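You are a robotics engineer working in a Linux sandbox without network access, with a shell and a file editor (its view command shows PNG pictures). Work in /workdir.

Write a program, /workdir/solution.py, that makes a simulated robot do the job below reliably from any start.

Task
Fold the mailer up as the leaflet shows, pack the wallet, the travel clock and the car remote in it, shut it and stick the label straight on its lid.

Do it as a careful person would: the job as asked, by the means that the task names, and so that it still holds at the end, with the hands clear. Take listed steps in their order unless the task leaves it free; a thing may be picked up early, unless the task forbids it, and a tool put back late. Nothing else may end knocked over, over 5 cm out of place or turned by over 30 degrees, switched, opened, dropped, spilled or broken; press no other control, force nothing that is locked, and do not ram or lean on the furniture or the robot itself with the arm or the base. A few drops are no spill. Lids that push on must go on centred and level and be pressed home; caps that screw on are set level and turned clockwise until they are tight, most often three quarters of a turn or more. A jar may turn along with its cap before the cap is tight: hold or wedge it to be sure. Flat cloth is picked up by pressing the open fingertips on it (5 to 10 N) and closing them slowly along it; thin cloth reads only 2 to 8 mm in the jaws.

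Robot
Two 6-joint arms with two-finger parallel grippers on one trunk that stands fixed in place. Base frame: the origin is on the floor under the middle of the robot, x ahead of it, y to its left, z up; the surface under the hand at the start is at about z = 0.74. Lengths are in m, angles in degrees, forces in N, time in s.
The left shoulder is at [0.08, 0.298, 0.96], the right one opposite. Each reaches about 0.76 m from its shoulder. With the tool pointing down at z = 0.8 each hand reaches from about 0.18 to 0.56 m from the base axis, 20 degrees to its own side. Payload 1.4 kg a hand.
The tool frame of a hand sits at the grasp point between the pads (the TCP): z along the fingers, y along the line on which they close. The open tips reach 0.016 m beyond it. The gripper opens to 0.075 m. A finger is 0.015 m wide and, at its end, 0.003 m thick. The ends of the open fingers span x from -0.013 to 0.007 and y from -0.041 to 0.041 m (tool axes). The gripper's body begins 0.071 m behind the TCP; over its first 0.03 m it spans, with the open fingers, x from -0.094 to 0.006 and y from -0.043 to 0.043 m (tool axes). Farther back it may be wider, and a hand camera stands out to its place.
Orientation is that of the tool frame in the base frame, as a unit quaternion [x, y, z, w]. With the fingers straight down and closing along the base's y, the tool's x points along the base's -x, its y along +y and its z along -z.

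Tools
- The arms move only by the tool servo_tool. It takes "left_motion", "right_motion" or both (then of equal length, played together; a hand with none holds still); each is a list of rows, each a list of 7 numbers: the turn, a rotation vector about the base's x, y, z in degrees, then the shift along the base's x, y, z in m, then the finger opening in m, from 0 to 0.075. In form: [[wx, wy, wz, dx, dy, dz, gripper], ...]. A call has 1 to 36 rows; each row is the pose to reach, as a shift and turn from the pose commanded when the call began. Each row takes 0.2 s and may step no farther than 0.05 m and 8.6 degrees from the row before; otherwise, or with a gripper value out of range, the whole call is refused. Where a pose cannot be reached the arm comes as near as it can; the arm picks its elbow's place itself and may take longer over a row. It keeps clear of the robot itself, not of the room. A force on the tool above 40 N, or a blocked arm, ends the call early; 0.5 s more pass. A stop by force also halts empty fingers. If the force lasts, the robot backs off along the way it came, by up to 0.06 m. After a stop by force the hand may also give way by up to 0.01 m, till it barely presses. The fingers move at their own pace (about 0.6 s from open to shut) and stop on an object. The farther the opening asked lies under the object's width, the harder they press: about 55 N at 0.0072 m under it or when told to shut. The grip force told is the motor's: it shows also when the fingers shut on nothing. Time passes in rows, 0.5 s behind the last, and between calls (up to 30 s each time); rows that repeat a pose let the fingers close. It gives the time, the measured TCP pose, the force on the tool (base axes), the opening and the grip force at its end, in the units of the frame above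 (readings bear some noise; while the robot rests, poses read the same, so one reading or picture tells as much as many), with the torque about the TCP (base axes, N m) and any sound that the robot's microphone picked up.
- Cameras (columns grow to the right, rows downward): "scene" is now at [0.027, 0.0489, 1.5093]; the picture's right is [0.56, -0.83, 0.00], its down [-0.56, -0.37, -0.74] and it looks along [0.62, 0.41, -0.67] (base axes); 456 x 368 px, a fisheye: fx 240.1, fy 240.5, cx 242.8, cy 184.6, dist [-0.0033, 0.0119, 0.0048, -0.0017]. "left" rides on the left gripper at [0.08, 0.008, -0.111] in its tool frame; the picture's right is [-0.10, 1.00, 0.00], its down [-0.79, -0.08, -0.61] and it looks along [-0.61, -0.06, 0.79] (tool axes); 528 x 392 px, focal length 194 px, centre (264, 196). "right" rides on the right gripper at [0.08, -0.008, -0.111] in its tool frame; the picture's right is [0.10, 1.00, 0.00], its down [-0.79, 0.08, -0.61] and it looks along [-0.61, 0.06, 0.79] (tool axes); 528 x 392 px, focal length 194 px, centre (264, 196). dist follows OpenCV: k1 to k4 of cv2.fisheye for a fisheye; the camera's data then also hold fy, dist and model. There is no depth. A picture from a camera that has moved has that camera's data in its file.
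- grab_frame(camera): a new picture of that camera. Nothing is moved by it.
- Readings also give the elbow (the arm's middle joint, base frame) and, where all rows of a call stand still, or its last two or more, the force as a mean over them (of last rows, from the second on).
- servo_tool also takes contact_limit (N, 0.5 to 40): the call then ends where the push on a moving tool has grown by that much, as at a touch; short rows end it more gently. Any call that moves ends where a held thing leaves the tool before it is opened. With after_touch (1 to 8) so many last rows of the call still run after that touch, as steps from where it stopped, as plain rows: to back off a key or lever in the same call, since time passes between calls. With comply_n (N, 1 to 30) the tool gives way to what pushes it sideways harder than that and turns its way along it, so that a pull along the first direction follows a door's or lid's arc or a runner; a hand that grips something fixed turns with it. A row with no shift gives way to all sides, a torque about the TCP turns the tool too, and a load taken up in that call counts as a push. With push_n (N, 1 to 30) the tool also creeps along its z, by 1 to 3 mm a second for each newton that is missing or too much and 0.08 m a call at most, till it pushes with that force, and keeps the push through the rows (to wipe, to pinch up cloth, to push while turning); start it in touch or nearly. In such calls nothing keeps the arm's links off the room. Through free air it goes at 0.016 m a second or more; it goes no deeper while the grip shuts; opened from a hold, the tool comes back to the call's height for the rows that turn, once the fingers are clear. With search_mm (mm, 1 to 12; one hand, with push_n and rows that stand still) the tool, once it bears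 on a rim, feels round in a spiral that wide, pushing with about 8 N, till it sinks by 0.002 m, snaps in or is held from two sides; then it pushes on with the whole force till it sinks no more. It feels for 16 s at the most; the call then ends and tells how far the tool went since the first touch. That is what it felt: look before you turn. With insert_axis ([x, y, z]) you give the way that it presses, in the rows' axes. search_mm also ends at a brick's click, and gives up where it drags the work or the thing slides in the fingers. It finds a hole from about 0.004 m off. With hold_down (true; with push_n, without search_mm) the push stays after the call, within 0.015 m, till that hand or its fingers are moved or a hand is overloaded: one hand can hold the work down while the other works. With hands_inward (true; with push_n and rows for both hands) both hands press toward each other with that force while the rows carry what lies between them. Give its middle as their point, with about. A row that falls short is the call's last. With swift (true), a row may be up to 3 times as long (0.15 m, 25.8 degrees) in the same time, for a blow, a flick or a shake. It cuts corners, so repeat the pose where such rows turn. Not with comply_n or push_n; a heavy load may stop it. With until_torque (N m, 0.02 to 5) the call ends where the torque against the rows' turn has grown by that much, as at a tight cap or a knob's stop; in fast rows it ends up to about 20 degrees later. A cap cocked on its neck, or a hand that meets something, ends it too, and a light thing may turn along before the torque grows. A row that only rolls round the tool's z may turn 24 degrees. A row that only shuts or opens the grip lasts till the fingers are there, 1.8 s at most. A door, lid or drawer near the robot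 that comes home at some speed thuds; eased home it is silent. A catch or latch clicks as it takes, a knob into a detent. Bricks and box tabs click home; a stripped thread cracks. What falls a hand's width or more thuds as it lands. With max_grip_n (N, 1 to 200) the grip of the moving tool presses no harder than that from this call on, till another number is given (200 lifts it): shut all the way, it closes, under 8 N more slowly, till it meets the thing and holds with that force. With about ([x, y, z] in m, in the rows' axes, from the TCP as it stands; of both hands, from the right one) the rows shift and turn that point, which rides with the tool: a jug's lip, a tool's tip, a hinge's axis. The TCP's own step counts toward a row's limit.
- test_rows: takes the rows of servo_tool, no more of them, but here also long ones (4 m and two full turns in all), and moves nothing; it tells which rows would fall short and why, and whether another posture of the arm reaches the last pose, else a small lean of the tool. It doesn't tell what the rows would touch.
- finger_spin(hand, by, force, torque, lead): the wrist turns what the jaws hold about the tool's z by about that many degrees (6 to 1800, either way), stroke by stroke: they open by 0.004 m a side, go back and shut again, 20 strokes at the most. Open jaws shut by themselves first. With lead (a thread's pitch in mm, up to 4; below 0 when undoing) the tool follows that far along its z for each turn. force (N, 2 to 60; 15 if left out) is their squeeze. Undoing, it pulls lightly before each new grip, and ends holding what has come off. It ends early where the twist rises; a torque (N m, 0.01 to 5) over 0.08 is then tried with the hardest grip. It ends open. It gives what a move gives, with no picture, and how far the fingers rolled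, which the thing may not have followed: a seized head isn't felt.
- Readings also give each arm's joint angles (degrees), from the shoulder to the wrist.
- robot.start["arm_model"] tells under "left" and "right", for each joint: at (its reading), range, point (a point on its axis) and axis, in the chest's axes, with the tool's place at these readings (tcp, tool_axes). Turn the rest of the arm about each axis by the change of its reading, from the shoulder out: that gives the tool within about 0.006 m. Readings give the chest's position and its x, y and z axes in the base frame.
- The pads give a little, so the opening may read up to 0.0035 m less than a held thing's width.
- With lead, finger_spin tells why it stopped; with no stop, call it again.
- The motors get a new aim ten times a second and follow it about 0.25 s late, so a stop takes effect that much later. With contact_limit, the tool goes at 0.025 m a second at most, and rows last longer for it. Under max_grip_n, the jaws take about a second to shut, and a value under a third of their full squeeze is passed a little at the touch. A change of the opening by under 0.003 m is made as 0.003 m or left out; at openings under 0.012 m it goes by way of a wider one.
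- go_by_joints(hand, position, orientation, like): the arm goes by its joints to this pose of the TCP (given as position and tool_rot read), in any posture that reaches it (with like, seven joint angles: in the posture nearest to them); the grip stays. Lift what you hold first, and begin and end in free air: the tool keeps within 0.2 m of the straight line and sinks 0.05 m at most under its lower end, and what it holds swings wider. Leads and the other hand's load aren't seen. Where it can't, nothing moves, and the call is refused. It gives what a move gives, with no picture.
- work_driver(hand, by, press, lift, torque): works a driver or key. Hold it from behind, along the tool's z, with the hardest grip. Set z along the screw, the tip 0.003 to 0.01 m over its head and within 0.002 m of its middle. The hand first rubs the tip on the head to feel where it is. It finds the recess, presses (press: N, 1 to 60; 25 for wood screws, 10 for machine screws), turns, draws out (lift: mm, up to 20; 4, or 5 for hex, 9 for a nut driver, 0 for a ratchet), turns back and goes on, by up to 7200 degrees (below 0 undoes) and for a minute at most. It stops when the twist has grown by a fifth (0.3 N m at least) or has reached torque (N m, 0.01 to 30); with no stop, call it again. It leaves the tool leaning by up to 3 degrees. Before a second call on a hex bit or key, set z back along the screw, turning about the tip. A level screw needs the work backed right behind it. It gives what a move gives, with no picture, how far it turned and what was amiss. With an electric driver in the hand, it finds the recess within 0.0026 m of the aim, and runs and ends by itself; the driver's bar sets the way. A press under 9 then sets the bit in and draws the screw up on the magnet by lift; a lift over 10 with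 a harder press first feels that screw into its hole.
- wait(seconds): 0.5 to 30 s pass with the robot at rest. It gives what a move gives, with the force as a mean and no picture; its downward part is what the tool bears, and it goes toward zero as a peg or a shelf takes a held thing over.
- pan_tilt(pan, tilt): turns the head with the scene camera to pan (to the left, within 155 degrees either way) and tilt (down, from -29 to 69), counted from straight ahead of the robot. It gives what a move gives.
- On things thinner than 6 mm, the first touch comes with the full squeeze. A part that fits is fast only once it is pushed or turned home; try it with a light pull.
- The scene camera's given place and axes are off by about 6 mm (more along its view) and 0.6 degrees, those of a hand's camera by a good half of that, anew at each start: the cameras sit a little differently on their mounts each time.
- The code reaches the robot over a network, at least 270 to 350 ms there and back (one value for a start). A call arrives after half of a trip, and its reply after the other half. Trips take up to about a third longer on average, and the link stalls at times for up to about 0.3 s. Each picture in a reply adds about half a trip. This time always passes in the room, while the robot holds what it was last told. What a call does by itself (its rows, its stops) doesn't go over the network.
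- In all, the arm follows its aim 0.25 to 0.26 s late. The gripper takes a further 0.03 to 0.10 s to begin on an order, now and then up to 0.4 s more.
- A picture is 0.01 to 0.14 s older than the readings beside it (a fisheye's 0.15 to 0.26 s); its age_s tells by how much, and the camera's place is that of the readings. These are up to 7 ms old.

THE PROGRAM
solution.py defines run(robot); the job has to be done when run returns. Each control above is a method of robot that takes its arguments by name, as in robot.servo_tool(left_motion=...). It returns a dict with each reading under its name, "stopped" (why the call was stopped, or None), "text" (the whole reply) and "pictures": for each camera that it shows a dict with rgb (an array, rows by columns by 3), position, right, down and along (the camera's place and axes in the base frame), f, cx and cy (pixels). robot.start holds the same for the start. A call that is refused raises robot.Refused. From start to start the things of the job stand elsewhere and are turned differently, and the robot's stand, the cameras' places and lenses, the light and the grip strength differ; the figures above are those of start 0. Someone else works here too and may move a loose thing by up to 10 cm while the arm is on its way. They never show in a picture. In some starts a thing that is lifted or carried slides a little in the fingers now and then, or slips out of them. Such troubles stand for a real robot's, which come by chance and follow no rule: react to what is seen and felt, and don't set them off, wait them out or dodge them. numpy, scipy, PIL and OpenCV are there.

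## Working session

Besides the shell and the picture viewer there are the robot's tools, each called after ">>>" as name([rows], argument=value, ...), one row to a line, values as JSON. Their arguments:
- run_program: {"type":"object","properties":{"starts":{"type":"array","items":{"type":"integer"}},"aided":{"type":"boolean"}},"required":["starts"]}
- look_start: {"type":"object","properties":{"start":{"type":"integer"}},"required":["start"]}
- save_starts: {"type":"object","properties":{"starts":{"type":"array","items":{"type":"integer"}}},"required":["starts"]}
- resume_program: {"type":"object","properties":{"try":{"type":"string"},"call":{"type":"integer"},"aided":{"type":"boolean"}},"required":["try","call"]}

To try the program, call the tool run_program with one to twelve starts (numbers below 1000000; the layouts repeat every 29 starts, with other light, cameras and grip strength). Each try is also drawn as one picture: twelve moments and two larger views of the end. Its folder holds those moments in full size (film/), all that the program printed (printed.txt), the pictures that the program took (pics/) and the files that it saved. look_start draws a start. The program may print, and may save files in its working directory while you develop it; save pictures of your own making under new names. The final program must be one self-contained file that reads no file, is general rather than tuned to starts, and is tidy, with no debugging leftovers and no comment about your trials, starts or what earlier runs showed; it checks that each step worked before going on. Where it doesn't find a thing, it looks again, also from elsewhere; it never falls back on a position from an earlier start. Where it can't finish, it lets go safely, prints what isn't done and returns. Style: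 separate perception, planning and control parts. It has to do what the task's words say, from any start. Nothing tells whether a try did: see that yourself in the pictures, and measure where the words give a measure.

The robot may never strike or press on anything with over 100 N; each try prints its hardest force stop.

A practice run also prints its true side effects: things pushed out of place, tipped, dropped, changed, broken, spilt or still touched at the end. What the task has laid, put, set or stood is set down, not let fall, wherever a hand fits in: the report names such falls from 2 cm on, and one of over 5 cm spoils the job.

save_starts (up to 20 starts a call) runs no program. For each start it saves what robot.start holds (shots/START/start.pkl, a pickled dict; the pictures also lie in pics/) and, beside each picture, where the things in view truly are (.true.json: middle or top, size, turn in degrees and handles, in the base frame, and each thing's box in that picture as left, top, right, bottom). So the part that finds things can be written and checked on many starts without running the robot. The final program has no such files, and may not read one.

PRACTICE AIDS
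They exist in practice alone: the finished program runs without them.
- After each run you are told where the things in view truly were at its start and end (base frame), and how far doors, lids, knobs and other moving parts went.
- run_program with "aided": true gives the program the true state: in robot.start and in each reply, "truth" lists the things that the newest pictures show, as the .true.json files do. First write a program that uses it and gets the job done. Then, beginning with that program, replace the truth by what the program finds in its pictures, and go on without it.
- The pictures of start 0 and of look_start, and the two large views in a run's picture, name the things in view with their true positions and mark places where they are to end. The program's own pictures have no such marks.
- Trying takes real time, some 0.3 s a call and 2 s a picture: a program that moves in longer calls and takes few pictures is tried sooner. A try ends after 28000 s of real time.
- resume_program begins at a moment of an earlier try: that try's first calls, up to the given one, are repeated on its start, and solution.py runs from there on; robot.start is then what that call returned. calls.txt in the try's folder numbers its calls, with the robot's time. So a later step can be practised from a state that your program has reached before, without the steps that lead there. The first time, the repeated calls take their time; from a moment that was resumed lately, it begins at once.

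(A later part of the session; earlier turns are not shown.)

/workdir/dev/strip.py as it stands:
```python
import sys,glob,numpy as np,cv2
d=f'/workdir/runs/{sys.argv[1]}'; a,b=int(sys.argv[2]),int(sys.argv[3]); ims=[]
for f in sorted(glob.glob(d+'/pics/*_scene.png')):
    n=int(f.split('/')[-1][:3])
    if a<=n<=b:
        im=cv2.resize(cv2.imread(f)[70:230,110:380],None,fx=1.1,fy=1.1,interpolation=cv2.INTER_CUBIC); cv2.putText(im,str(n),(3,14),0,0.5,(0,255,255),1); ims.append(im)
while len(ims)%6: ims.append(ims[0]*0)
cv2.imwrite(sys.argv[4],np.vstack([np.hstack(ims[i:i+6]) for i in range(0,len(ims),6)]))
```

>>> run_program(starts=[160,137,138,139,140,141,142,143,144,145,146,147], aided=true)

```text
start 160: the program ran to its end; ended at 1550 s after 528 calls; force stops 0; side effects: none; picture: runs/135_start160/film.png
truly, at the start (base frame, m): mailer middle [0.346, 0.007, 0.741], turned -93.0 degrees; wallet middle [0.241, 0.212, 0.748], turned -102.0 degrees; mailer inside top [0.35, 0.007, 0.743], turned -93.0 degrees; travel clock middle [0.315, 0.443, 0.748], turned -124.0 degrees; car remote middle [0.22, -0.339, 0.748], turned 77.0 degrees; label middle [0.51, -0.266, 0.815], turned -85.0 degrees; mailer right outer wall middle [0.34, -0.127, 0.741], turned to -0.0 degrees (shut 90.0, open 0.0); mailer left wall top middle [0.355, 0.179, 0.741], turned to -0.0 degrees (shut 90.0, open 0.0); mailer left outer wall middle [0.353, 0.141, 0.741], turned to -0.0 degrees (shut 90.0, open 0.0); mailer left inner wall middle [0.357, 0.217, 0.741], turned to -0.0 degrees (shut 90.0, open 0.0); mailer right wall top middle [0.338, -0.166, 0.741], turned to -0.0 degrees (shut 90.0, open 0.0); mailer right front ear middle [0.258, -0.105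, 0.741], turned to -0.0 degrees (shut 90.0, open 0.0); mailer right inner wall middle [0.336, -0.204, 0.741], turned to -0.0 degrees (shut 90.0, open 0.0); mailer left front ear middle [0.269, 0.127, 0.741], turned to -0.0 degrees (shut 90.0, open 0.0); mailer left back ear middle [0.435, 0.119, 0.741], turned to 0.0 degrees (shut 90.0, open 0.0); mailer right back ear middle [0.423, -0.114, 0.741], turned to 0.0 degrees (shut 90.0, open 0.0)
truly, at the end (base frame, m): label middle [0.426, 0.016, 0.812], turned -88.0 degrees
truly, parts that move: mailer right outer wall turns from 90 (shut) to 0 (open) degrees: -0 at the start, -0.1 to 90.4 on the way, 89.6 at the end; mailer left wall top turns from 90 (shut) to 0 (open) degrees: -0 at the start, -0 to 90.5 on the way, 90.3 at the end; mailer left outer wall turns from 90 (shut) to 0 (open) degrees: -0 at the start, -0.4 to 90.4 on the way, 89.6 at the end; mailer left inner wall turns from 90 (shut) to 0 (open) degrees: -0 at the start, -0 to 133.4 on the way, 89.2 at the end; mailer right wall top turns from 90 (shut) to 0 (open) degrees: -0 at the start, -0.5 to 90.2 on the way, 89.8 at the end; mailer right front ear turns from 90 (shut) to 0 (open) degrees: -0 at the start, -16.5 to 156.3 on the way, 89.4 at the end; mailer right inner wall turns from 90 (shut) to 0 (open) degrees: -0 at the start, -0 to 129.6 on the way, 89.7 at the end; mailer left front ear turns from 90 (shut) to 0 (open) degrees: -0 at the start, -16.5 to 161 on the way, 89.4 at the end
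The mailer is packed and shut. Its label lies within 1 degrees of straight.
OK 1550

start 137: the program ran to its end; ended at 1578 s after 538 calls; force stops 1, the hardest at 42 N; side effects: none; picture: runs/135_start137/film.png
truly, at the start (base frame, m): mailer middle [0.467, 0.098, 0.741], turned -88.0 degrees; wallet middle [0.315, 0.351, 0.748], turned 119.0 degrees; mailer inside top [0.471, 0.099, 0.743], turned -88.0 degrees; travel clock middle [0.507, 0.483, 0.748], turned 170.0 degrees; car remote middle [0.388, -0.239, 0.748], turned 50.0 degrees; label middle [0.574, -0.327, 0.815], turned -94.0 degrees; mailer right front ear middle [0.388, -0.021, 0.741], turned to -0.0 degrees (shut 90.0, open 0.0); mailer right wall top middle [0.473, -0.074, 0.741], turned to -0.0 degrees (shut 90.0, open 0.0); mailer right inner wall middle [0.474, -0.112, 0.741], turned to -0.0 degrees (shut 90.0, open 0.0); mailer right outer wall middle [0.471, -0.035, 0.741], turned to -0.0 degrees (shut 90.0, open 0.0); mailer left front ear middle [0.38, 0.212, 0.741], turned to -0.0 degrees (shut 90.0, open 0.0); mailer front wall middle [0.382, 0.095, 0.741], turned to 0.0 degrees (shut 90.0, open 0.0); mailer left outer wall middle [0.462, 0.232, 0.741], turned to -0.0 degrees (shut 90.0, open 0.0); mailer left wall top middle [0.46, 0.271, 0.741], turned to -0.0 degrees (shut 90.0, open 0.0); mailer right back ear middle [0.554, -0.015, 0.741], turned to 0.0 degrees (shut 90.0, open 0.0); mailer left inner wall middle [0.459, 0.309, 0.741], turned to -0.0 degrees (shut 90.0, open 0.0)
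truly, at the end (base frame, m): label middle [0.413, -0.032, 0.812], turned -88.0 degrees
truly, parts that move: mailer right front ear turns from 90 (shut) to 0 (open) degrees: -0 at the start, -14.2 to 155.3 on the way, 89.4 at the end; mailer right wall top turns from 90 (shut) to 0 (open) degrees: -0 at the start, -0.4 to 90.2 on the way, 89.6 at the end; mailer right inner wall turns from 90 (shut) to 0 (open) degrees: -0 at the start, -0 to 127 on the way, 89.8 at the end; mailer right outer wall turns from 90 (shut) to 0 (open) degrees: -0 at the start, -0.9 to 90.3 on the way, 89.6 at the end; mailer left front ear turns from 90 (shut) to 0 (open) degrees: -0 at the start, -14.2 to 144.6 on the way, 89.4 at the end; mailer front wall turns from 90 (shut) to 0 (open) degrees: 0 at the start, 0 to 143.3 on the way, 89.3 at the end; mailer left outer wall turns from 90 (shut) to 0 (open) degrees: -0 at the start, -1.5 to 90.4 on the way, 89.6 at the end; mailer left wall top turns from 90 (shut) to 0 (open) degrees: -0 at the start, -0 to 90.1 on the way, 89.7 at the end
The mailer is packed and shut. Its label lies within 1 degrees of straight.
OK 1578

start 138: the program ran to its end; ended at 1568 s after 519 calls; force stops 1, the hardest at 41 N; side effects: none; picture: runs/135_start138/film.png
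truly, at the start (base frame, m): mailer middle [0.434, 0.084, 0.741], turned -119.0 degrees; wallet middle [0.286, 0.39, 0.748], turned 62.0 degrees; mailer inside top [0.438, 0.082, 0.743], turned -119.0 degrees; travel clock middle [0.415, 0.42, 0.748], turned 62.0 degrees; car remote middle [0.271, -0.224, 0.748], turned 132.0 degrees; label middle [0.571, -0.322, 0.815], turned -54.0 degrees; mailer right inner wall middle [0.331, -0.099, 0.741], turned to -0.0 degrees (shut 90.0, open 0.0); mailer right wall top middle [0.35, -0.066, 0.741], turned to -0.0 degrees (shut 90.0, open 0.0); mailer right outer wall middle [0.369, -0.033, 0.741], turned to -0.0 degrees (shut 90.0, open 0.0); mailer left front ear middle [0.419, 0.226, 0.741], turned to -0.0 degrees (shut 90.0, open 0.0); mailer front wall middle [0.361, 0.126, 0.741], turned to 0.0 degrees (shut 90.0, open 0.0); mailer right front ear middle [0.305, 0.023, 0.741], turned to -0.0 degrees (shut 90.0, open 0.0); mailer right back ear middle [0.45, -0.058, 0.741], turned to 0.0 degrees (shut 90.0, open 0.0); mailer left outer wall middle [0.5, 0.201, 0.741], turned to -0.0 degrees (shut 90.0, open 0.0); mailer left wall top middle [0.519, 0.235, 0.741], turned to -0.0 degrees (shut 90.0, open 0.0); mailer right lid wing middle [0.524, -0.096, 0.741], turned to 0.0 degrees (shut 90.0, open 0.0)
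truly, at the end (base frame, m): label middle [0.42, -0.039, 0.812], turned -86.0 degrees
truly, parts that move: mailer right inner wall turns from 90 (shut) to 0 (open) degrees: -0 at the start, -0 to 129.3 on the way, 98.8 at the end; mailer right wall top turns from 90 (shut) to 0 (open) degrees: -0 at the start, -0.6 to 80.9 on the way, 80.5 at the end; mailer right outer wall turns from 90 (shut) to 0 (open) degrees: -0 at the start, -0.6 to 90.4 on the way, 89.7 at the end; mailer left front ear turns from 90 (shut) to 0 (open) degrees: -0 at the start, -12.8 to 139.8 on the way, 89.4 at the end; mailer front wall turns from 90 (shut) to 0 (open) degrees: 0 at the start, 0 to 142.6 on the way, 89.3 at the end; mailer right front ear turns from 90 (shut) to 0 (open) degrees: -0 at the start, -12.8 to 155.5 on the way, 89.4 at the end; mailer right back ear turns from 90 (shut) to 0 (open) degrees: 0 at the start, -6.1 to 158.4 on the way, 89.4 at the end; mailer left outer wall turns from 90 (shut) to 0 (open) degrees: -0 at the start, -0.4 to 90.4 on the way, 89.6 at the end
The mailer is packed and shut. Its label lies within 1 degrees of straight.
OK 1567

start 139: the program ran to its end; ended at 1482 s after 504 calls; force stops 0; side effects: none; picture: runs/135_start139/film.png
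truly, at the start (base frame, m): mailer middle [0.382, 0.199, 0.741], turned -90.0 degrees; wallet middle [0.332, 0.569, 0.748], turned 2.0 degrees; mailer inside top [0.386, 0.199, 0.743], turned -90.0 degrees; travel clock middle [0.485, 0.479, 0.748], turned 43.0 degrees; car remote middle [0.245, -0.163, 0.748], turned 33.0 degrees; label middle [0.469, -0.274, 0.815], turned -67.0 degrees; mailer right front ear middle [0.299, 0.082, 0.741], turned to -0.0 degrees (shut 90.0, open 0.0); mailer right inner wall middle [0.382, -0.012, 0.741], turned to -0.0 degrees (shut 90.0, open 0.0); mailer left front ear middle [0.3, 0.315, 0.741], turned to -0.0 degrees (shut 90.0, open 0.0); mailer right wall top middle [0.382, 0.026, 0.741], turned to -0.0 degrees (shut 90.0, open 0.0); mailer left wall top middle [0.383, 0.371, 0.741], turned to -0.0 degrees (shut 90.0, open 0.0); mailer right outer wall middle [0.382, 0.065, 0.741], turned to -0.0 degrees (shut 90.0, open 0.0); mailer left outer wall middle [0.383, 0.333, 0.741], turned to -0.0 degrees (shut 90.0, open 0.0); mailer left inner wall middle [0.383, 0.409, 0.741], turned to -0.0 degrees (shut 90.0, open 0.0); mailer front wall middle [0.298, 0.199, 0.741], turned to 0.0 degrees (shut 90.0, open 0.0); mailer left back ear middle [0.466, 0.315, 0.741], turned to 0.0 degrees (shut 90.0, open 0.0)
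truly, at the end (base frame, m): label middle [0.42, 0.016, 0.812], turned -89.0 degrees
truly, parts that move: mailer right front ear turns from 90 (shut) to 0 (open) degrees: -0 at the start, -13.1 to 156.6 on the way, 89.4 at the end; mailer right inner wall turns from 90 (shut) to 0 (open) degrees: -0 at the start, -0 to 126.7 on the way, 89.6 at the end; mailer left front ear turns from 90 (shut) to 0 (open) degrees: -0 at the start, -13.1 to 139.6 on the way, 89.4 at the end; mailer right wall top turns from 90 (shut) to 0 (open) degrees: -0 at the start, -0.7 to 90.2 on the way, 89.8 at the end; mailer left wall top turns from 90 (shut) to 0 (open) degrees: -0 at the start, -0 to 89.7 on the way, 89.3 at the end; mailer right outer wall turns from 90 (shut) to 0 (open) degrees: -0 at the start, -0.1 to 90.3 on the way, 89.6 at the end; mailer left outer wall turns from 90 (shut) to 0 (open) degrees: -0 at the start, -0.6 to 90.3 on the way, 89.6 at the end; mailer left inner wall turns from 90 (shut) to 0 (open) degrees: -0 at the start, -0 to 131.5 on the way, 90.1 at the end
The mailer is packed and shut. Its label lies within 2 degrees of straight.
OK 1482

start 140: the program ran to its end; ended at 1500 s after 511 calls; force stops 0; side effects: none; picture: runs/135_start140/film.png
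truly, at the start (base frame, m): mailer middle [0.374, 0.117, 0.741], turned -120.0 degrees; wallet middle [0.507, 0.495, 0.748], turned 130.0 degrees; mailer inside top [0.377, 0.115, 0.743], turned -120.0 degrees; car remote middle [0.569, -0.093, 0.751], turned 52.0 degrees; label middle [0.609, -0.213, 0.815], turned -125.0 degrees; mailer left front ear middle [0.361, 0.259, 0.742], turned to -0.0 degrees (shut 90.0, open 0.0); mailer front wall middle [0.301, 0.159, 0.741], turned to -0.0 degrees (shut 90.0, open 0.0); mailer left outer wall middle [0.441, 0.233, 0.741], turned to -0.0 degrees (shut 90.0, open 0.0); mailer left wall top middle [0.461, 0.266, 0.741], turned to -0.0 degrees (shut 90.0, open 0.0); mailer left inner wall middle [0.48, 0.299, 0.741], turned to -0.0 degrees (shut 90.0, open 0.0); mailer right front ear middle [0.243, 0.058, 0.741], turned to -0.0 degrees (shut 90.0, open 0.0); mailer left back ear middle [0.504, 0.176, 0.741], turned to 0.0 degrees (shut 90.0, open 0.0); mailer back wall middle [0.447, 0.074, 0.741], turned to -0.0 degrees (shut 90.0, open 0.0); mailer right outer wall middle [0.306, 0.001, 0.741], turned to 0.0 degrees (shut 90.0, open 0.0); mailer right back ear middle [0.386, -0.026, 0.741], turned to 0.0 degrees (shut 90.0, open 0.0); mailer right wall top middle [0.286, -0.032, 0.741], turned to -0.0 degrees (shut 90.0, open 0.0)
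truly, at the end (base frame, m): label middle [0.42, 0.018, 0.812], turned -90.0 degrees
truly, parts that move: mailer left front ear turns from 90 (shut) to 0 (open) degrees: -0 at the start, -11.8 to 138.5 on the way, 89.4 at the end; mailer front wall turns from 90 (shut) to 0 (open) degrees: -0 at the start, -0 to 142.1 on the way, 89.3 at the end; mailer left outer wall turns from 90 (shut) to 0 (open) degrees: -0 at the start, -0.9 to 90.4 on the way, 89.6 at the end; mailer left wall top turns from 90 (shut) to 0 (open) degrees: -0 at the start, -0 to 90.7 on the way, 90.4 at the end; mailer left inner wall turns from 90 (shut) to 0 (open) degrees: -0 at the start, -0 to 126.9 on the way, 89 at the end; mailer right front ear turns from 90 (shut) to 0 (open) degrees: -0 at the start, -11.8 to 155 on the way, 89.4 at the end; mailer left back ear turns from 90 (shut) to 0 (open) degrees: 0 at the start, -1.4 to 150.2 on the way, 89.4 at the end; mailer back wall turns from 90 (shut) to 0 (open) degrees: -0 at the start, -0 to 91.1 on the way, 91.1 at the end
The mailer is packed and shut. Its label lies within 2 degrees of straight.
OK 1500

start 141: the program ran to its end; ended at 1552 s after 531 calls; force stops 0; side effects: none; picture: runs/135_start141/film.png
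truly, at the start (base frame, m): mailer middle [0.497, 0.1, 0.741], turned -3.0 degrees; wallet middle [0.357, 0.412, 0.748], turned 67.0 degrees; mailer inside top [0.497, 0.104, 0.743], turned -3.0 degrees; travel clock middle [0.502, 0.56, 0.748], turned -80.0 degrees; car remote middle [0.456, -0.11, 0.748], turned 41.0 degrees; label middle [0.455, -0.386, 0.815], turned -92.0 degrees; mailer left back ear middle [0.384, 0.189, 0.741], turned to 0.0 degrees (shut 90.0, open 0.0); mailer left lid wing middle [0.392, 0.272, 0.741], turned to 0.0 degrees (shut 90.0, open 0.0); mailer left wall top middle [0.324, 0.108, 0.741], turned to -0.0 degrees (shut 90.0, open 0.0); mailer left outer wall middle [0.363, 0.107, 0.741], turned to -0.0 degrees (shut 90.0, open 0.0); mailer left inner wall middle [0.286, 0.11, 0.741], turned to -0.0 degrees (shut 90.0, open 0.0); mailer back wall middle [0.501, 0.185, 0.741], turned to -0.0 degrees (shut 90.0, open 0.0); mailer lid middle [0.505, 0.268, 0.741], turned to -0.0 degrees (shut 90.0, open 0.0); label feeder middle [0.503, -0.387, 0.777], turned -92.0 degrees; mailer left front ear middle [0.377, 0.023, 0.741], turned to -0.0 degrees (shut 90.0, open 0.0); mailer tuck flap middle [0.508, 0.347, 0.741], turned to -0.0 degrees (shut 90.0, open 0.0)
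truly, at the end (base frame, m): label middle [0.415, -0.023, 0.812], turned -89.0 degrees; label feeder middle [0.503, -0.387, 0.777], turned -92.0 degrees
truly, parts that move: mailer left back ear turns from 90 (shut) to 0 (open) degrees: 0 at the start, -1.3 to 153.5 on the way, 89.4 at the end; mailer left lid wing turns from 90 (shut) to 0 (open) degrees: 0 at the start, -0.7 to 155.7 on the way, 89.2 at the end; mailer left wall top turns from 90 (shut) to 0 (open) degrees: -0 at the start, -0 to 90.2 on the way, 89.8 at the end; mailer left outer wall turns from 90 (shut) to 0 (open) degrees: -0 at the start, -1.4 to 90.4 on the way, 89.6 at the end; mailer left inner wall turns from 90 (shut) to 0 (open) degrees: -0 at the start, -0 to 128.5 on the way, 89.6 at the end; mailer back wall turns from 90 (shut) to 0 (open) degrees: -0 at the start, -0 to 91.1 on the way, 91.1 at the end; mailer lid turns from 90 (shut) to 0 (open) degrees: -0 at the start, -1.6 to 91.5 on the way, 91.3 at the end; mailer left front ear turns from 90 (shut) to 0 (open) degrees: -0 at the start, -14.5 to 138 on the way, 89.4 at the end
The mailer is packed and shut. Its label lies within 1 degrees of straight.
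OK 1552

start 142: the program ran to its end; ended at 1401 s after 483 calls; force stops 0; side effects: none; picture: runs/135_start142/film.png
truly, at the start (base frame, m): mailer middle [0.457, 0.09, 0.741], turned -136.0 degrees; wallet middle [0.366, 0.34, 0.748], turned 91.0 degrees; mailer inside top [0.46, 0.087, 0.743], turned -136.0 degrees; travel clock middle [0.459, 0.412, 0.748], turned -40.0 degrees; car remote middle [0.384, -0.2, 0.748], turned -41.0 degrees; label middle [0.643, -0.36, 0.815], turned -70.0 degrees; mailer right front ear middle [0.316, 0.067, 0.741], turned to -0.0 degrees (shut 90.0, open 0.0); mailer front wall middle [0.398, 0.15, 0.741], turned to 0.0 degrees (shut 90.0, open 0.0); mailer right outer wall middle [0.362, -0.004, 0.741], turned to -0.0 degrees (shut 90.0, open 0.0); mailer right wall top middle [0.334, -0.031, 0.741], turned to -0.0 degrees (shut 90.0, open 0.0); mailer left front ear middle [0.483, 0.23, 0.741], turned to -0.0 degrees (shut 90.0, open 0.0); mailer right inner wall middle [0.307, -0.058, 0.741], turned to -0.0 degrees (shut 90.0, open 0.0); mailer right back ear middle [0.432, -0.051, 0.741], turned to 0.0 degrees (shut 90.0, open 0.0); mailer back wall middle [0.517, 0.029, 0.741], turned to -0.0 degrees (shut 90.0, open 0.0); mailer left outer wall middle [0.553, 0.183, 0.741], turned to -0.0 degrees (shut 90.0, open 0.0); mailer left wall top middle [0.581, 0.211, 0.741], turned to -0.0 degrees (shut 90.0, open 0.0)
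truly, at the end (base frame, m): label middle [0.427, -0.015, 0.812], turned -88.0 degrees
truly, parts that move: mailer right front ear turns from 90 (shut) to 0 (open) degrees: -0 at the start, -13.2 to 153.9 on the way, 89.4 at the end; mailer front wall turns from 90 (shut) to 0 (open) degrees: 0 at the start, 0 to 142.8 on the way, 89.3 at the end; mailer right outer wall turns from 90 (shut) to 0 (open) degrees: -0 at the start, -0.1 to 90.3 on the way, 89.6 at the end; mailer right wall top turns from 90 (shut) to 0 (open) degrees: -0 at the start, -0.6 to 90.2 on the way, 89.8 at the end; mailer left front ear turns from 90 (shut) to 0 (open) degrees: -0 at the start, -13.2 to 152.9 on the way, 89.4 at the end; mailer right inner wall turns from 90 (shut) to 0 (open) degrees: -0 at the start, -0 to 124.2 on the way, 89.6 at the end; mailer right back ear turns from 90 (shut) to 0 (open) degrees: 0 at the start, -5.2 to 156.7 on the way, 89.4 at the end; mailer back wall turns from 90 (shut) to 0 (open) degrees: -0 at the start, -0 to 91.1 on the way, 91.1 at the end
The mailer is packed and shut. Its label lies within 1 degrees of straight.
OK 1401

start 143: the program ran to its end; ended at 1576 s after 518 calls; force stops 1, the hardest at 40 N; side effects: none; picture: runs/135_start143/film.png
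truly, at the start (base frame, m): mailer middle [0.389, 0.134, 0.741], turned -117.0 degrees; wallet middle [0.441, 0.476, 0.748], turned -125.0 degrees; mailer inside top [0.392, 0.132, 0.743], turned -117.0 degrees; travel clock middle [0.579, 0.385, 0.748], turned -90.0 degrees; car remote middle [0.663, -0.064, 0.748], turned -139.0 degrees; label middle [0.583, -0.244, 0.815], turned -101.0 degrees; mailer left front ear middle [0.367, 0.276, 0.741], turned to -0.0 degrees (shut 90.0, open 0.0); mailer front wall middle [0.313, 0.172, 0.741], turned to 0.0 degrees (shut 90.0, open 0.0); mailer left outer wall middle [0.449, 0.254, 0.741], turned to -0.0 degrees (shut 90.0, open 0.0); mailer left wall top middle [0.466, 0.289, 0.741], turned to -0.0 degrees (shut 90.0, open 0.0); mailer right front ear middle [0.262, 0.067, 0.741], turned to -0.0 degrees (shut 90.0, open 0.0); mailer left inner wall middle [0.483, 0.323, 0.741], turned to -0.0 degrees (shut 90.0, open 0.0); mailer left back ear middle [0.515, 0.201, 0.741], turned to 0.0 degrees (shut 90.0, open 0.0); mailer back wall middle [0.464, 0.096, 0.741], turned to -0.0 degrees (shut 90.0, open 0.0); mailer right outer wall middle [0.329, 0.014, 0.741], turned to -0.0 degrees (shut 90.0, open 0.0); mailer right wall top middle [0.311, -0.02, 0.741], turned to -0.0 degrees (shut 90.0, open 0.0)
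truly, at the end (base frame, m): label middle [0.429, -0.007, 0.812], turned -86.0 degrees
truly, parts that move: mailer left front ear turns from 90 (shut) to 0 (open) degrees: -0 at the start, -13.5 to 162 on the way, 89.4 at the end; mailer front wall turns from 90 (shut) to 0 (open) degrees: 0 at the start, 0 to 142.9 on the way, 89.3 at the end; mailer left outer wall turns from 90 (shut) to 0 (open) degrees: -0 at the start, -1.2 to 90.4 on the way, 89.6 at the end; mailer left wall top turns from 90 (shut) to 0 (open) degrees: -0 at the start, -0 to 90 on the way, 89.7 at the end; mailer right front ear turns from 90 (shut) to 0 (open) degrees: -0 at the start, -13.5 to 154.2 on the way, 89.4 at the end; mailer left inner wall turns from 90 (shut) to 0 (open) degrees: -0 at the start, -0 to 133.3 on the way, 89.7 at the end; mailer left back ear turns from 90 (shut) to 0 (open) degrees: 0 at the start, -1.3 to 149.7 on the way, 89.4 at the end; mailer back wall turns from 90 (shut) to 0 (open) degrees: -0 at the start, -0 to 91.1 on the way, 91.1 at the end
The mailer is packed and shut. Its label lies within 1 degrees of straight.
OK 1576

start 144: the program ran to its end; ended at 1560 s after 531 calls; force stops 0; side effects: none; picture: runs/135_start144/film.png
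truly, at the start (base frame, m): mailer middle [0.339, 0.063, 0.741], turned -127.0 degrees; wallet middle [0.56, 0.194, 0.748], turned -97.0 degrees; mailer inside top [0.342, 0.061, 0.743], turned -127.0 degrees; travel clock middle [0.407, 0.375, 0.748], turned 45.0 degrees; car remote middle [0.401, -0.26, 0.748], turned -104.0 degrees; label middle [0.542, -0.422, 0.815], turned -120.0 degrees; mailer right back ear middle [0.336, -0.08, 0.741], turned to 0.0 degrees (shut 90.0, open 0.0); mailer right outer wall middle [0.259, -0.044, 0.741], turned to -0.0 degrees (shut 90.0, open 0.0); mailer right wall top middle [0.236, -0.075, 0.741], turned to -0.0 degrees (shut 90.0, open 0.0); mailer right lid wing middle [0.405, -0.127, 0.741], turned to 0.0 degrees (shut 90.0, open 0.0); mailer right inner wall middle [0.213, -0.106, 0.741], turned to -0.0 degrees (shut 90.0, open 0.0); mailer front wall middle [0.271, 0.113, 0.741], turned to 0.0 degrees (shut 90.0, open 0.0); mailer left front ear middle [0.342, 0.206, 0.741], turned to -0.0 degrees (shut 90.0, open 0.0); mailer back wall middle [0.407, 0.013, 0.741], turned to -0.0 degrees (shut 90.0, open 0.0); mailer right front ear middle [0.203, 0.019, 0.741], turned to -0.0 degrees (shut 90.0, open 0.0); mailer lid middle [0.473, -0.037, 0.741], turned to -0.0 degrees (shut 90.0, open 0.0)
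truly, at the end (base frame, m): label middle [0.424, -0.006, 0.812], turned -89.0 degrees
truly, parts that move: mailer right back ear turns from 90 (shut) to 0 (open) degrees: 0 at the start, -5.1 to 156.7 on the way, 89.4 at the end; mailer right outer wall turns from 90 (shut) to 0 (open) degrees: -0 at the start, -0.3 to 90.3 on the way, 89.6 at the end; mailer right wall top turns from 90 (shut) to 0 (open) degrees: -0 at the start, -0.7 to 91.1 on the way, 90.7 at the end; mailer right lid wing turns from 90 (shut) to 0 (open) degrees: 0 at the start, 0 to 156.9 on the way, 89.2 at the end; mailer right inner wall turns from 90 (shut) to 0 (open) degrees: -0 at the start, -0 to 128.9 on the way, 88.7 at the end; mailer front wall turns from 90 (shut) to 0 (open) degrees: 0 at the start, 0 to 141.6 on the way, 89.3 at the end; mailer left front ear turns from 90 (shut) to 0 (open) degrees: -0 at the start, -10.7 to 159.3 on the way, 89.4 at the end; mailer back wall turns from 90 (shut) to 0 (open) degrees: -0 at the start, -0 to 91.1 on the way, 91.1 at the end
The mailer is packed and shut. Its label lies within 1 degrees of straight.
OK 1560

start 145: the program ran to its end; ended at 1623 s after 543 calls; force stops 0; side effects: none; picture: runs/135_start145/film.png
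truly, at the start (base frame, m): mailer middle [0.415, 0.146, 0.741], turned 22.0 degrees; wallet middle [0.37, 0.535, 0.748], turned -57.0 degrees; mailer inside top [0.414, 0.15, 0.743], turned 22.0 degrees; travel clock middle [0.541, 0.518, 0.748], turned -55.0 degrees; car remote middle [0.407, -0.11, 0.748], turned 50.0 degrees; label middle [0.441, -0.235, 0.815], turned -90.0 degrees; mailer lid middle [0.353, 0.302, 0.741], turned to -0.0 degrees (shut 90.0, open 0.0); mailer left front ear middle [0.337, 0.026, 0.741], turned to -0.0 degrees (shut 90.0, open 0.0); mailer left wall top middle [0.254, 0.082, 0.741], turned to -0.0 degrees (shut 90.0, open 0.0); mailer left inner wall middle [0.219, 0.068, 0.741], turned to -0.0 degrees (shut 90.0, open 0.0); mailer back wall middle [0.384, 0.225, 0.741], turned to -0.0 degrees (shut 90.0, open 0.0); mailer left lid wing middle [0.249, 0.259, 0.741], turned to 0.0 degrees (shut 90.0, open 0.0); mailer left outer wall middle [0.291, 0.096, 0.741], turned to -0.0 degrees (shut 90.0, open 0.0); mailer tuck flap middle [0.324, 0.375, 0.741], turned to -0.0 degrees (shut 90.0, open 0.0); mailer left back ear middle [0.276, 0.18, 0.741], turned to 0.0 degrees (shut 90.0, open 0.0); mailer right lid wing middle [0.459, 0.342, 0.741], turned to 0.0 degrees (shut 90.0, open 0.0)
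truly, at the end (base frame, m): label middle [0.421, 0.012, 0.812], turned -88.0 degrees
truly, parts that move: mailer lid turns from 90 (shut) to 0 (open) degrees: -0 at the start, -1.5 to 91.5 on the way, 91.4 at the end; mailer left front ear turns from 90 (shut) to 0 (open) degrees: -0 at the start, -10.1 to 139.5 on the way, 89.4 at the end; mailer left wall top turns from 90 (shut) to 0 (open) degrees: -0 at the start, -0 to 89.8 on the way, 89.4 at the end; mailer left inner wall turns from 90 (shut) to 0 (open) degrees: -0 at the start, -0 to 128.3 on the way, 90 at the end; mailer back wall turns from 90 (shut) to 0 (open) degrees: -0 at the start, -0 to 91.1 on the way, 91.1 at the end; mailer left lid wing turns from 90 (shut) to 0 (open) degrees: 0 at the start, -0.7 to 157 on the way, 89.2 at the end; mailer left outer wall turns from 90 (shut) to 0 (open) degrees: -0 at the start, -0.2 to 90.4 on the way, 89.6 at the end; mailer tuck flap turns from 90 (shut) to 0 (open) degrees: -0 at the start, -1.6 to 146.8 on the way, 88.4 at the end
The mailer is packed and shut. Its label lies within 1 degrees of straight.
OK 1622

start 146: the program ran to its end; ended at 1611 s after 544 calls; force stops 0; side effects: none; picture: runs/135_start146/film.png
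truly, at the start (base frame, m): mailer middle [0.449, 0.007, 0.741], turned -132.0 degrees; wallet middle [0.358, 0.34, 0.748], turned 89.0 degrees; mailer inside top [0.452, 0.005, 0.743], turned -132.0 degrees; travel clock middle [0.296, 0.175, 0.748], turned 55.0 degrees; car remote middle [0.411, -0.285, 0.748], turned 38.0 degrees; label middle [0.351, -0.435, 0.815], turned -96.0 degrees; mailer right inner wall middle [0.309, -0.15, 0.741], turned to -0.0 degrees (shut 90.0, open 0.0); mailer right wall top middle [0.334, -0.122, 0.741], turned to -0.0 degrees (shut 90.0, open 0.0); mailer right back ear middle [0.434, -0.135, 0.741], turned to 0.0 degrees (shut 90.0, open 0.0); mailer right outer wall middle [0.36, -0.093, 0.741], turned to -0.0 degrees (shut 90.0, open 0.0); mailer right lid wing middle [0.499, -0.187, 0.741], turned to 0.0 degrees (shut 90.0, open 0.0); label feeder middle [0.399, -0.44, 0.777], turned -96.0 degrees; mailer right front ear middle [0.31, -0.025, 0.741], turned to -0.0 degrees (shut 90.0, open 0.0); mailer front wall middle [0.386, 0.063, 0.741], turned to 0.0 degrees (shut 90.0, open 0.0); mailer back wall middle [0.512, -0.049, 0.741], turned to -0.0 degrees (shut 90.0, open 0.0); mailer lid middle [0.574, -0.104, 0.741], turned to -0.0 degrees (shut 90.0, open 0.0)
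truly, at the end (base frame, m): label middle [0.413, -0.001, 0.812], turned -86.0 degrees; label feeder middle [0.399, -0.44, 0.777], turned -96.0 degrees
truly, parts that move: mailer right inner wall turns from 90 (shut) to 0 (open) degrees: -0 at the start, -0 to 129.5 on the way, 88.9 at the end; mailer right wall top turns from 90 (shut) to 0 (open) degrees: -0 at the start, -0.7 to 91 on the way, 90.6 at the end; mailer right back ear turns from 90 (shut) to 0 (open) degrees: 0 at the start, -5.4 to 155.9 on the way, 89.4 at the end; mailer right outer wall turns from 90 (shut) to 0 (open) degrees: -0 at the start, -0.8 to 90.3 on the way, 89.6 at the end; mailer right lid wing turns from 90 (shut) to 0 (open) degrees: 0 at the start, 0 to 156 on the way, 89.2 at the end; mailer right front ear turns from 90 (shut) to 0 (open) degrees: -0 at the start, -15 to 154.4 on the way, 89.4 at the end; mailer front wall turns from 90 (shut) to 0 (open) degrees: 0 at the start, 0 to 143.7 on the way, 89.3 at the end; mailer back wall turns from 90 (shut) to 0 (open) degrees: -0 at the start, -0 to 91.1 on the way, 91.1 at the end
The mailer is packed and shut. Its label lies within 1 degrees of straight.
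OK 1610

start 147: the program ran to its end; ended at 1461 s after 495 calls; force stops 0; side effects: none; picture: runs/135_start147/film.png
truly, at the start (base frame, m): mailer middle [0.375, -0.074, 0.741], turned -39.0 degrees; wallet middle [0.307, 0.388, 0.748], turned -1.0 degrees; mailer inside top [0.378, -0.071, 0.743], turned -39.0 degrees; travel clock middle [0.523, 0.28, 0.748], turned 6.0 degrees; car remote middle [0.256, -0.52, 0.748], turned 117.0 degrees; label middle [0.463, -0.438, 0.815], turned -96.0 degrees; mailer left wall top middle [0.242, 0.036, 0.741], turned to -0.0 degrees (shut 90.0, open 0.0); mailer left outer wall middle [0.272, 0.011, 0.741], turned to -0.0 degrees (shut 90.0, open 0.0); mailer left inner wall middle [0.213, 0.06, 0.741], turned to -0.0 degrees (shut 90.0, open 0.0); mailer left back ear middle [0.338, 0.064, 0.741], turned to 0.0 degrees (shut 90.0, open 0.0); mailer left front ear middle [0.233, -0.064, 0.741], turned to -0.0 degrees (shut 90.0, open 0.0); mailer left lid wing middle [0.394, 0.126, 0.741], turned to 0.0 degrees (shut 90.0, open 0.0); mailer back wall middle [0.429, -0.008, 0.741], turned to -0.0 degrees (shut 90.0, open 0.0); mailer front wall middle [0.322, -0.139, 0.741], turned to 0.0 degrees (shut 90.0, open 0.0); mailer lid middle [0.482, 0.055, 0.741], turned to -0.0 degrees (shut 90.0, open 0.0); label feeder middle [0.51, -0.442, 0.777], turned -96.0 degrees
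truly, at the end (base frame, m): label middle [0.423, -0.004, 0.812], turned -89.0 degrees; label feeder middle [0.51, -0.442, 0.777], turned -96.0 degrees
truly, parts that move: mailer left wall top turns from 90 (shut) to 0 (open) degrees: -0 at the start, -0 to 89.6 on the way, 89.4 at the end; mailer left outer wall turns from 90 (shut) to 0 (open) degrees: -0 at the start, -1.8 to 90.3 on the way, 89.6 at the end; mailer left inner wall turns from 90 (shut) to 0 (open) degrees: -0 at the start, -0 to 126.2 on the way, 90 at the end; mailer left back ear turns from 90 (shut) to 0 (open) degrees: 0 at the start, -1.3 to 146.3 on the way, 89.4 at the end; mailer left front ear turns from 90 (shut) to 0 (open) degrees: -0 at the start, -17.3 to 161.2 on the way, 89.4 at the end; mailer left lid wing turns from 90 (shut) to 0 (open) degrees: 0 at the start, -1.5 to 153.4 on the way, 89.2 at the end; mailer back wall turns from 90 (shut) to 0 (open) degrees: -0 at the start, -0 to 91.1 on the way, 91.1 at the end; mailer front wall turns from 90 (shut) to 0 (open) degrees: 0 at the start, 0 to 144.3 on the way, 89.3 at the end
The mailer is packed and shut. Its label lies within 1 degrees of straight.
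OK 1461
```

```bash
cd /workdir; cp final_v131.py solution.py; for s in 137 138 143; do echo "--- $s"; grep -E "press [rl]|STOP|INTERR|NOTE heard|build|back_off" runs/135_start$s/dev.txt | cut -c1-130; done; for d in runs/135_*; do echo "$d $(grep -E 'make_do|LOST|in box.*False' $d/dev.txt | cut -c1-100) $(grep -c 'press [rl]' $d/dev.txt) $(grep ' end ' $d/dev.txt | cut -c11-150)"; done
```

```text
--- 137
175   487 == 6 build the right side
245   676    STOP stopped in row 27 (right hand): the held thing left the tool; the commanded pose is now the measured one
252   704    press right 30 9.4 F33 i108.2 b84.6 0
253   708    STOP stopped in row 12 (right hand): the held thing left the tool; the commanded pose is now the measured one
255   716    press right 31 9.1 F36 i108.9 b84.2 0
256   725    press right 32 9.7 F35 i108.3 b84.1 0
257   731    STOP stopped in row 23 (right hand): the held thing left the tool; the commanded pose is now the measured one
259   736    STOP stopped in row 2 (right hand): the force on the tool passed its limit at 42 N (the readings are from after the
259   736    INTERRUPTED stopped in row 2 (right hand): the force on the tool passed its limit at 42 N (the readings are from afte
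259   736 > back_off
282   808    press right 30 9.4 F33 i107.3 b80.6 0
283   812    STOP stopped in row 11 (right hand): the held thing left the tool; the commanded pose is now the measured one
285   821    NOTE heard click
285   821    press right 31 9.1 F31 i89.3 b85.2 1
294   840 == 7 build the left side
344  1001    STOP stopped in row 28 (left hand): the held thing left the tool; the commanded pose is now the measured one
346  1006    STOP stopped in row 4 (left hand): the held thing left the tool; the commanded pose is now the measured one
349  1014    STOP stopped in row 5 (left hand): the held thing left the tool; the commanded pose is now the measured one
351  1022    NOTE heard click
351  1022    press left 30 9.4 F29 i89.3 b88.9 2
397  1149    STOP stopped in row 5 (left hand): the held thing left the tool; the commanded pose is now the measured one
397  1149    INTERRUPTED stopped in row 5 (left hand): the held thing left the tool; the commanded pose is now the measured one
397  1149 > back_off
533  1563 > back_off
--- 138
176   501 == 6 build the right side
232   656    STOP stopped in row 27 (right hand): the held thing left the tool; the commanded pose is now the measured one
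234   661    STOP stopped in row 4 (right hand): the held thing left the tool; the commanded pose is now the measured one
241   688    STOP stopped in row 19 (right hand): the held thing left the tool; the commanded pose is now the measured one
242   692    STOP stopped in row 16 (right hand): the force on the tool passed its limit at 41 N (the readings are from after th
242   692    INTERRUPTED stopped in row 16 (right hand): the force on the tool passed its limit at 41 N (the readings are from aft
242   692 > back_off
268   779    press right 30 9.4 F31 i108.4 b78.9 0
269   788    NOTE heard click
269   788    press right 31 9.1 F32 i99.1 b79.7 1
276   804 == 7 build the left side
327   978    press left 30 9.4 F28 i107.7 b88.2 1
328   987    NOTE heard click
328   987    press left 31 9.1 F27 i89.0 b89.2 2
514  1552 > back_off
--- 143
192   572 == 6 build the right side
262   766    STOP stopped in row 27 (right hand): the held thing left the tool; the commanded pose is now the measured one
269   792    STOP stopped in row 14 (right hand): the force on the tool passed its limit at 40 N (the readings are from after th
269   792    INTERRUPTED stopped in row 14 (right hand): the force on the tool passed its limit at 40 N (the readings are from aft
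269   792 > back_off
295   874    STOP stopped in row 5 (right hand): the held thing left the tool; the commanded pose is now the measured one
297   882    NOTE heard click
297   882    press right 30 9.4 F30 i88.9 b86.1 1
306   901 == 7 build the left side
356  1065    STOP stopped in row 28 (left hand): the held thing left the tool; the commanded pose is now the measured one
358  1070    STOP stopped in row 4 (left hand): the held thing left the tool; the commanded pose is now the measured one
361  1078    STOP stopped in row 4 (left hand): the held thing left the tool; the commanded pose is now the measured one
363  1086    NOTE heard click
363  1086    press left 30 9.4 F28 i89.6 b89.0 2
513  1560 > back_off
runs/135_start137 407  1166 in box clock False [-408.  101.    8.] -64 tilt 0 [0.74, 0.756] 6 end rt=90 ri=90 ro=90 fr=89 lo=90 lt=90 li=90 li=91 [20.  -0.7 72. ] 0 tilt 3 [0.81, 0.814]
runs/135_start138 372  1102 in box remote False [333. -32.   8.] 60 tilt 0 [0.74, 0.756] 4 end ri=99 rt=80 ro=90 fr=89 lo=90 lt=90 li=89 li=91 [12.9 -1.9 72. ] 0 tilt 3 [0.81, 0.814]
runs/135_start139 358  1019 in box remote False [387. -44.   8.] 51 tilt 0 [0.74, 0.756] 2 end ri=90 rt=90 lt=89 ro=90 lo=90 li=90 fr=89 li=91 [16.  -0.3 72. ] 0 tilt 2 [0.81, 0.814]
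runs/135_start140  2 end fr=89 lo=90 lt=90 li=89 ro=90 rt=90 ri=89 li=91 [18.   0.7 72. ] -1 tilt 2 [0.811, 0.814]
runs/135_start141 385  1089 in box remote False [468. -80.   8.] 32 tilt 0 [0.74, 0.756] 2 end lt=90 lo=90 li=90 li=91 fr=89 ro=90 rt=90 ri=89 [16.1  1.4 72. ] -1 tilt 2 [0.811, 0.814]
runs/135_start142  2 end fr=89 ro=90 rt=90 ri=90 lo=90 lt=90 li=91 li=90 [15.  -0.5 72. ] 0 tilt 3 [0.81, 0.814]
runs/135_start143  2 end fr=89 lo=90 lt=90 li=90 ro=90 rt=90 li=91 ri=89 [17.1  0.8 72. ] 0 tilt 3 [0.81, 0.814]
runs/135_start144 412  1175 in box clock False [-318.   -8.    8.] -36 tilt 0 [0.74, 0.756] 2 end ro=90 rt=91 ri=89 fr=89 li=91 lo=90 lt=90 li=90 [17.  -0.3 72. ] 0 tilt 3 [0.81, 0.814]
runs/135_start145  2 end li=91 lt=89 li=90 lo=90 ro=90 fr=89 rt=90 ri=90 [17.   0.1 72. ] -1 tilt 2 [0.81, 0.814]
runs/135_start146 412  1196 in box clock False [-359.   94.    8.] -50 tilt 0 [0.74, 0.756] 4 end ri=89 rt=91 ro=90 fr=89 li=91 lo=90 lt=90 li=90 [14.9 -1.8 72. ] 1 tilt 2 [0.81, 0.814]
runs/135_start147 360  1021 in box remote False [ 565.2 -119.2    8. ] 14 tilt 0 [0.74, 0.756] 2 end lt=89 lo=90 li=90 fr=89 li=91 ro=90 rt=90 ri=89 [11.   0.8 72. ] 0 tilt 3 [0.81, 0.814]
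runs/135_start160  2 end ro=90 lt=90 lo=90 li=89 rt=90 ri=90 fr=89 li=92 [17.   0.4 72. ] 0 tilt 3 [0.81, 0.814]
```

```bash
cd /workdir; awk '$1>=176 && $1<=277' runs/135_start138/dev.txt | grep -v trim | cut -c1-230; echo; awk '$1>=236 && $1<=294' runs/135_start137/dev.txt | grep -E "look|press" | cut -c1-230; python dev/strip.py 135_start138 255 335 v/s.png
```

```text
176   501 look [] [395.  35. -90.] moved [-3. -1.  1.] true ri=52 li=53 | est li=7 ba=80 fr=84 | err [-0.4 -0.2 -0.2]  sh 0.89 0.1s 
176   501 == 6 build the right side
184   523 look [] [395.  35. -90.] moved [0. 0. 0.] true ri=52 li=53 | est li=6 ba=81 fr=84 | err [-0.4 -0.5 -0.1]  sh 0.87 0.1s 
189   533 look [] [393.  34. -90.] moved [-2. -1.  0.] true ri=52 ba=90 li=8 | est fr=84 li=54 | err [-0.9  0.1  0.4]  sh 0.80 0.1s 
200   564 look ['right back ear'] [393.  34. -90.] moved [ 1. -0. -0.] true ri=52 rbe=87 ba=90 li=8 | est fr=84 li=52 | err [-0.1 -1.2  0.1]  sh 0.80 0.1s 
205   572 look [] [392.  33. -90.] moved [-1.  0. -0.] true ri=52 rbe=87 li=52 | est li=6 ba=81 fr=84 | err [-0.1 -0.2  0. ]  sh 0.88 0.1s 
211   585 look [] [392.  33. -90.] moved [ 0.  0. -0.] true ri=52 fr=90 li=52 ba=80 li=6 | est rbe=84 | err [-0.9 -1.7  0.2]  sh 0.79 0.1s 
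222   615 look ['right front ear'] [392.  33. -90.] moved [ 1.  2. -0.] true ri=52 fr=90 rfe=86 ba=80 li=6 | est rbe=84 li=51 | err [-0.4 -1.4  0.2] rfe=-8 sh 0.79 0.1s 
229   636 look ['right outer'] [392.  33. -90.] moved [ 0.  1. -0.] true ri=50 fr=90 rfe=86 li=52 ba=79 li=6 | est rbe=84 ro=29 | err [-0.3 -2.3  0.4] rfe=-8 sh 0.76 0.1s 
232   656    STOP stopped in row 27 (right hand): the held thing left the tool; the commanded pose is now the measured one
234   661    STOP stopped in row 4 (right hand): the held thing left the tool; the commanded pose is now the measured one
241   688    STOP stopped in row 19 (right hand): the held thing left the tool; the commanded pose is now the measured one
242   692    STOP stopped in row 16 (right hand): the force on the tool passed its limit at 41 N (the readings are from after th
242   692    INTERRUPTED stopped in row 16 (right hand): the force on the tool passed its limit at 41 N (the readings are from after the stop); the commanded pose is now the measured one
242   692 > back_off
251   710 look ['right outer', 'right inner'] [379.  28. -90.] moved [-13.  -3.  -0.] true ri=74 rt=40 ro=52 rfe=86 rbe=85 li=52 | est li=7 fr=85 ba=80 | err [-0.7 -0.9  0.2] ri=7 rfe=-9 sh 0.89 0.2s 
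260   734 look [] [380.  54. -82.] moved [-0. -1. -0.] true ri=74 rt=40 fr=90 rfe=86 ba=79 li=6 | est rbe=84 li=50 ro=51 | err [-1.3 -1.4  0.2] rfe=-9 sh 0.80 0.1s 
268   779    press right 30 9.4 F31 i108.4 b78.9 0
269   788    NOTE heard click
269   788    press right 31 9.1 F32 i99.1 b79.7 1
276   804 look [] [378.  54. -82.] moved [-1.  1. -0.] true ri=98 rt=81 li=52 | est ba=87 fr=88 li=4 | err [ 0.1 -1.5  0.3] ri=-8 rt=9 sh 0.78 0.1s 
276   804 == 7 build the left side

242   656 look ['right outer'] [380.  57. -81.] moved [-0.  2.  0.] true rfe=85 ri=52 fr=90 lt=3 ba=79 li=7 | est ro=27 rbe=86 li=51 | err [ 0.7 -2.1  0.2]  sh 0.81 0.1s 
252   704    press right 30 9.4 F33 i108.2 b84.6 0
255   716    press right 31 9.1 F36 i108.9 b84.2 0
256   725    press right 32 9.7 F35 i108.3 b84.1 0
268   752 look ['right outer', 'right inner'] [368.  48. -81.] moved [-13.  -7.  -0.] true rfe=86 rt=41 ri=72 ro=52 lt=3 rbe=84 li=52 | est ba=80 li=7 fr=85 | err [ 0.6 -0.3  0.1]  sh 0.88 0.2s 
274   764 look [] [368.  48. -81.] moved [-1.  0. -0.] true rfe=86 rt=41 ri=72 fr=90 lt=3 ba=80 li=6 | est ro=51 rbe=86 li=52 | err [ 0.4 -1.8  0.4]  sh 0.82 0.1s 
282   808    press right 30 9.4 F33 i107.3 b80.6 0
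285   821    press right 31 9.1 F31 i89.3 b85.2 1
294   840 look [] [366.  46. -81.] moved [-2. -0. -0.] true lt=3 li=52 | est fr=88 ba=87 li=5 | err [ 0.7 -1.4  0.4]  sh 0.75 0.1s 
```

```bash
cd /workdir; for d in $(ls -d runs/1[2-3][0-9]_start*); do [ -f $d/dev.txt ] && grep -q "press [rl]" $d/dev.txt && echo "$(basename $d) $(grep -E "press right|passed its limit.*" $d/dev.txt | grep -v INTERR | awk '/passed/{printf "STOP | "; next}{printf "%s %s %s %s | ", $5,$7,$8,$9}')"; done | tail -48 | cut -c1-200
```

```text
123_start7 30 F28 i89.2 b85.5 | 
124_start21 30 F31 i89.0 b86.1 | 
124_start23 30 F27 i89.4 b85.3 | STOP | 
124_start25 30 F36 i88.8 b88.2 | 
124_start26 30 F29 i89.2 b86.3 | 
124_start28 30 F25 i89.3 b86.0 | 
124_start34 30 F30 i89.2 b87.0 | 
124_start35 30 F29 i89.0 b86.7 | 
124_start37 30 F26 i89.5 b86.5 | 
124_start47 30 F30 i89.2 b86.1 | 
124_start7 30 F28 i88.9 b86.5 | 
126_start15 30 F28 i89.4 b85.1 | 
126_start23 30 F27 i89.0 b86.2 | 
126_start58 30 F29 i108.3 b85.7 | 31 F31 i108.2 b85.6 | 32 F31 i108.4 b85.6 | 32 F30 i89.9 b86.0 | 
126_start59 30 F30 i89.1 b85.7 | 
126_start60 30 F30 i88.7 b85.7 | 
126_start61 30 F32 i108.3 b79.0 | 31 F31 i99.2 b79.8 | 
126_start62 30 F30 i89.1 b86.1 | 
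126_start67 30 F28 i88.9 b85.6 | 
126_start68 STOP | 30 F32 i108.4 b83.2 | 31 F29 i89.2 b85.2 | 
126_start69 30 F30 i108.3 b85.0 | 31 F29 i89.0 b85.8 | 
126_start70 30 F26 i90.0 b85.4 | 
126_start71 30 F29 i89.1 b86.4 | 
127_start72 30 F30 i88.7 b86.3 | 
127_start73 30 F27 i89.4 b85.0 | 
127_start74 30 F31 i88.9 b86.3 | 
127_start75 30 F26 i89.5 b85.8 | 
127_start76 30 F30 i89.0 b86.2 | 
127_start77 STOP | 
127_start78 30 F26 i89.3 b86.0 | 
127_start79 30 F28 i89.4 b85.7 | 
127_start80 30 F36 i88.9 b87.9 | 
127_start81 30 F27 i88.9 b86.0 | 
127_start82 30 F25 i92.0 b81.8 | 
127_start83 30 F31 i89.2 b86.1 | 
135_start137 30 F33 i108.2 b84.6 | 31 F36 i108.9 b84.2 | 32 F35 i108.3 b84.1 | STOP | 30 F33 i107.3 b80.6 | 31 F31 i89.3 b85.2 | 
135_start138 STOP | 30 F31 i108.4 b78.9 | 31 F32 i99.1 b79.7 | 
135_start139 30 F29 i89.2 b85.4 | 
135_start140 30 F27 i88.9 b86.0 | 
135_start141 30 F30 i88.9 b87.8 | 
135_start142 30 F28 i89.2 b85.7 | 
135_start143 STOP | 30 F30 i88.9 b86.1 | 
135_start144 30 F34 i88.3 b86.3 | 
135_start145 30 F28 i88.9 b86.5 | 
135_start146 30 F31 i100.2 b84.4 | 31 F33 i107.0 b84.3 | 32 F31 i88.4 b85.2 | 
135_start147 30 F34 i88.9 b88.2 | 
135_start160 30 F27 i89.7 b85.7 | 
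```

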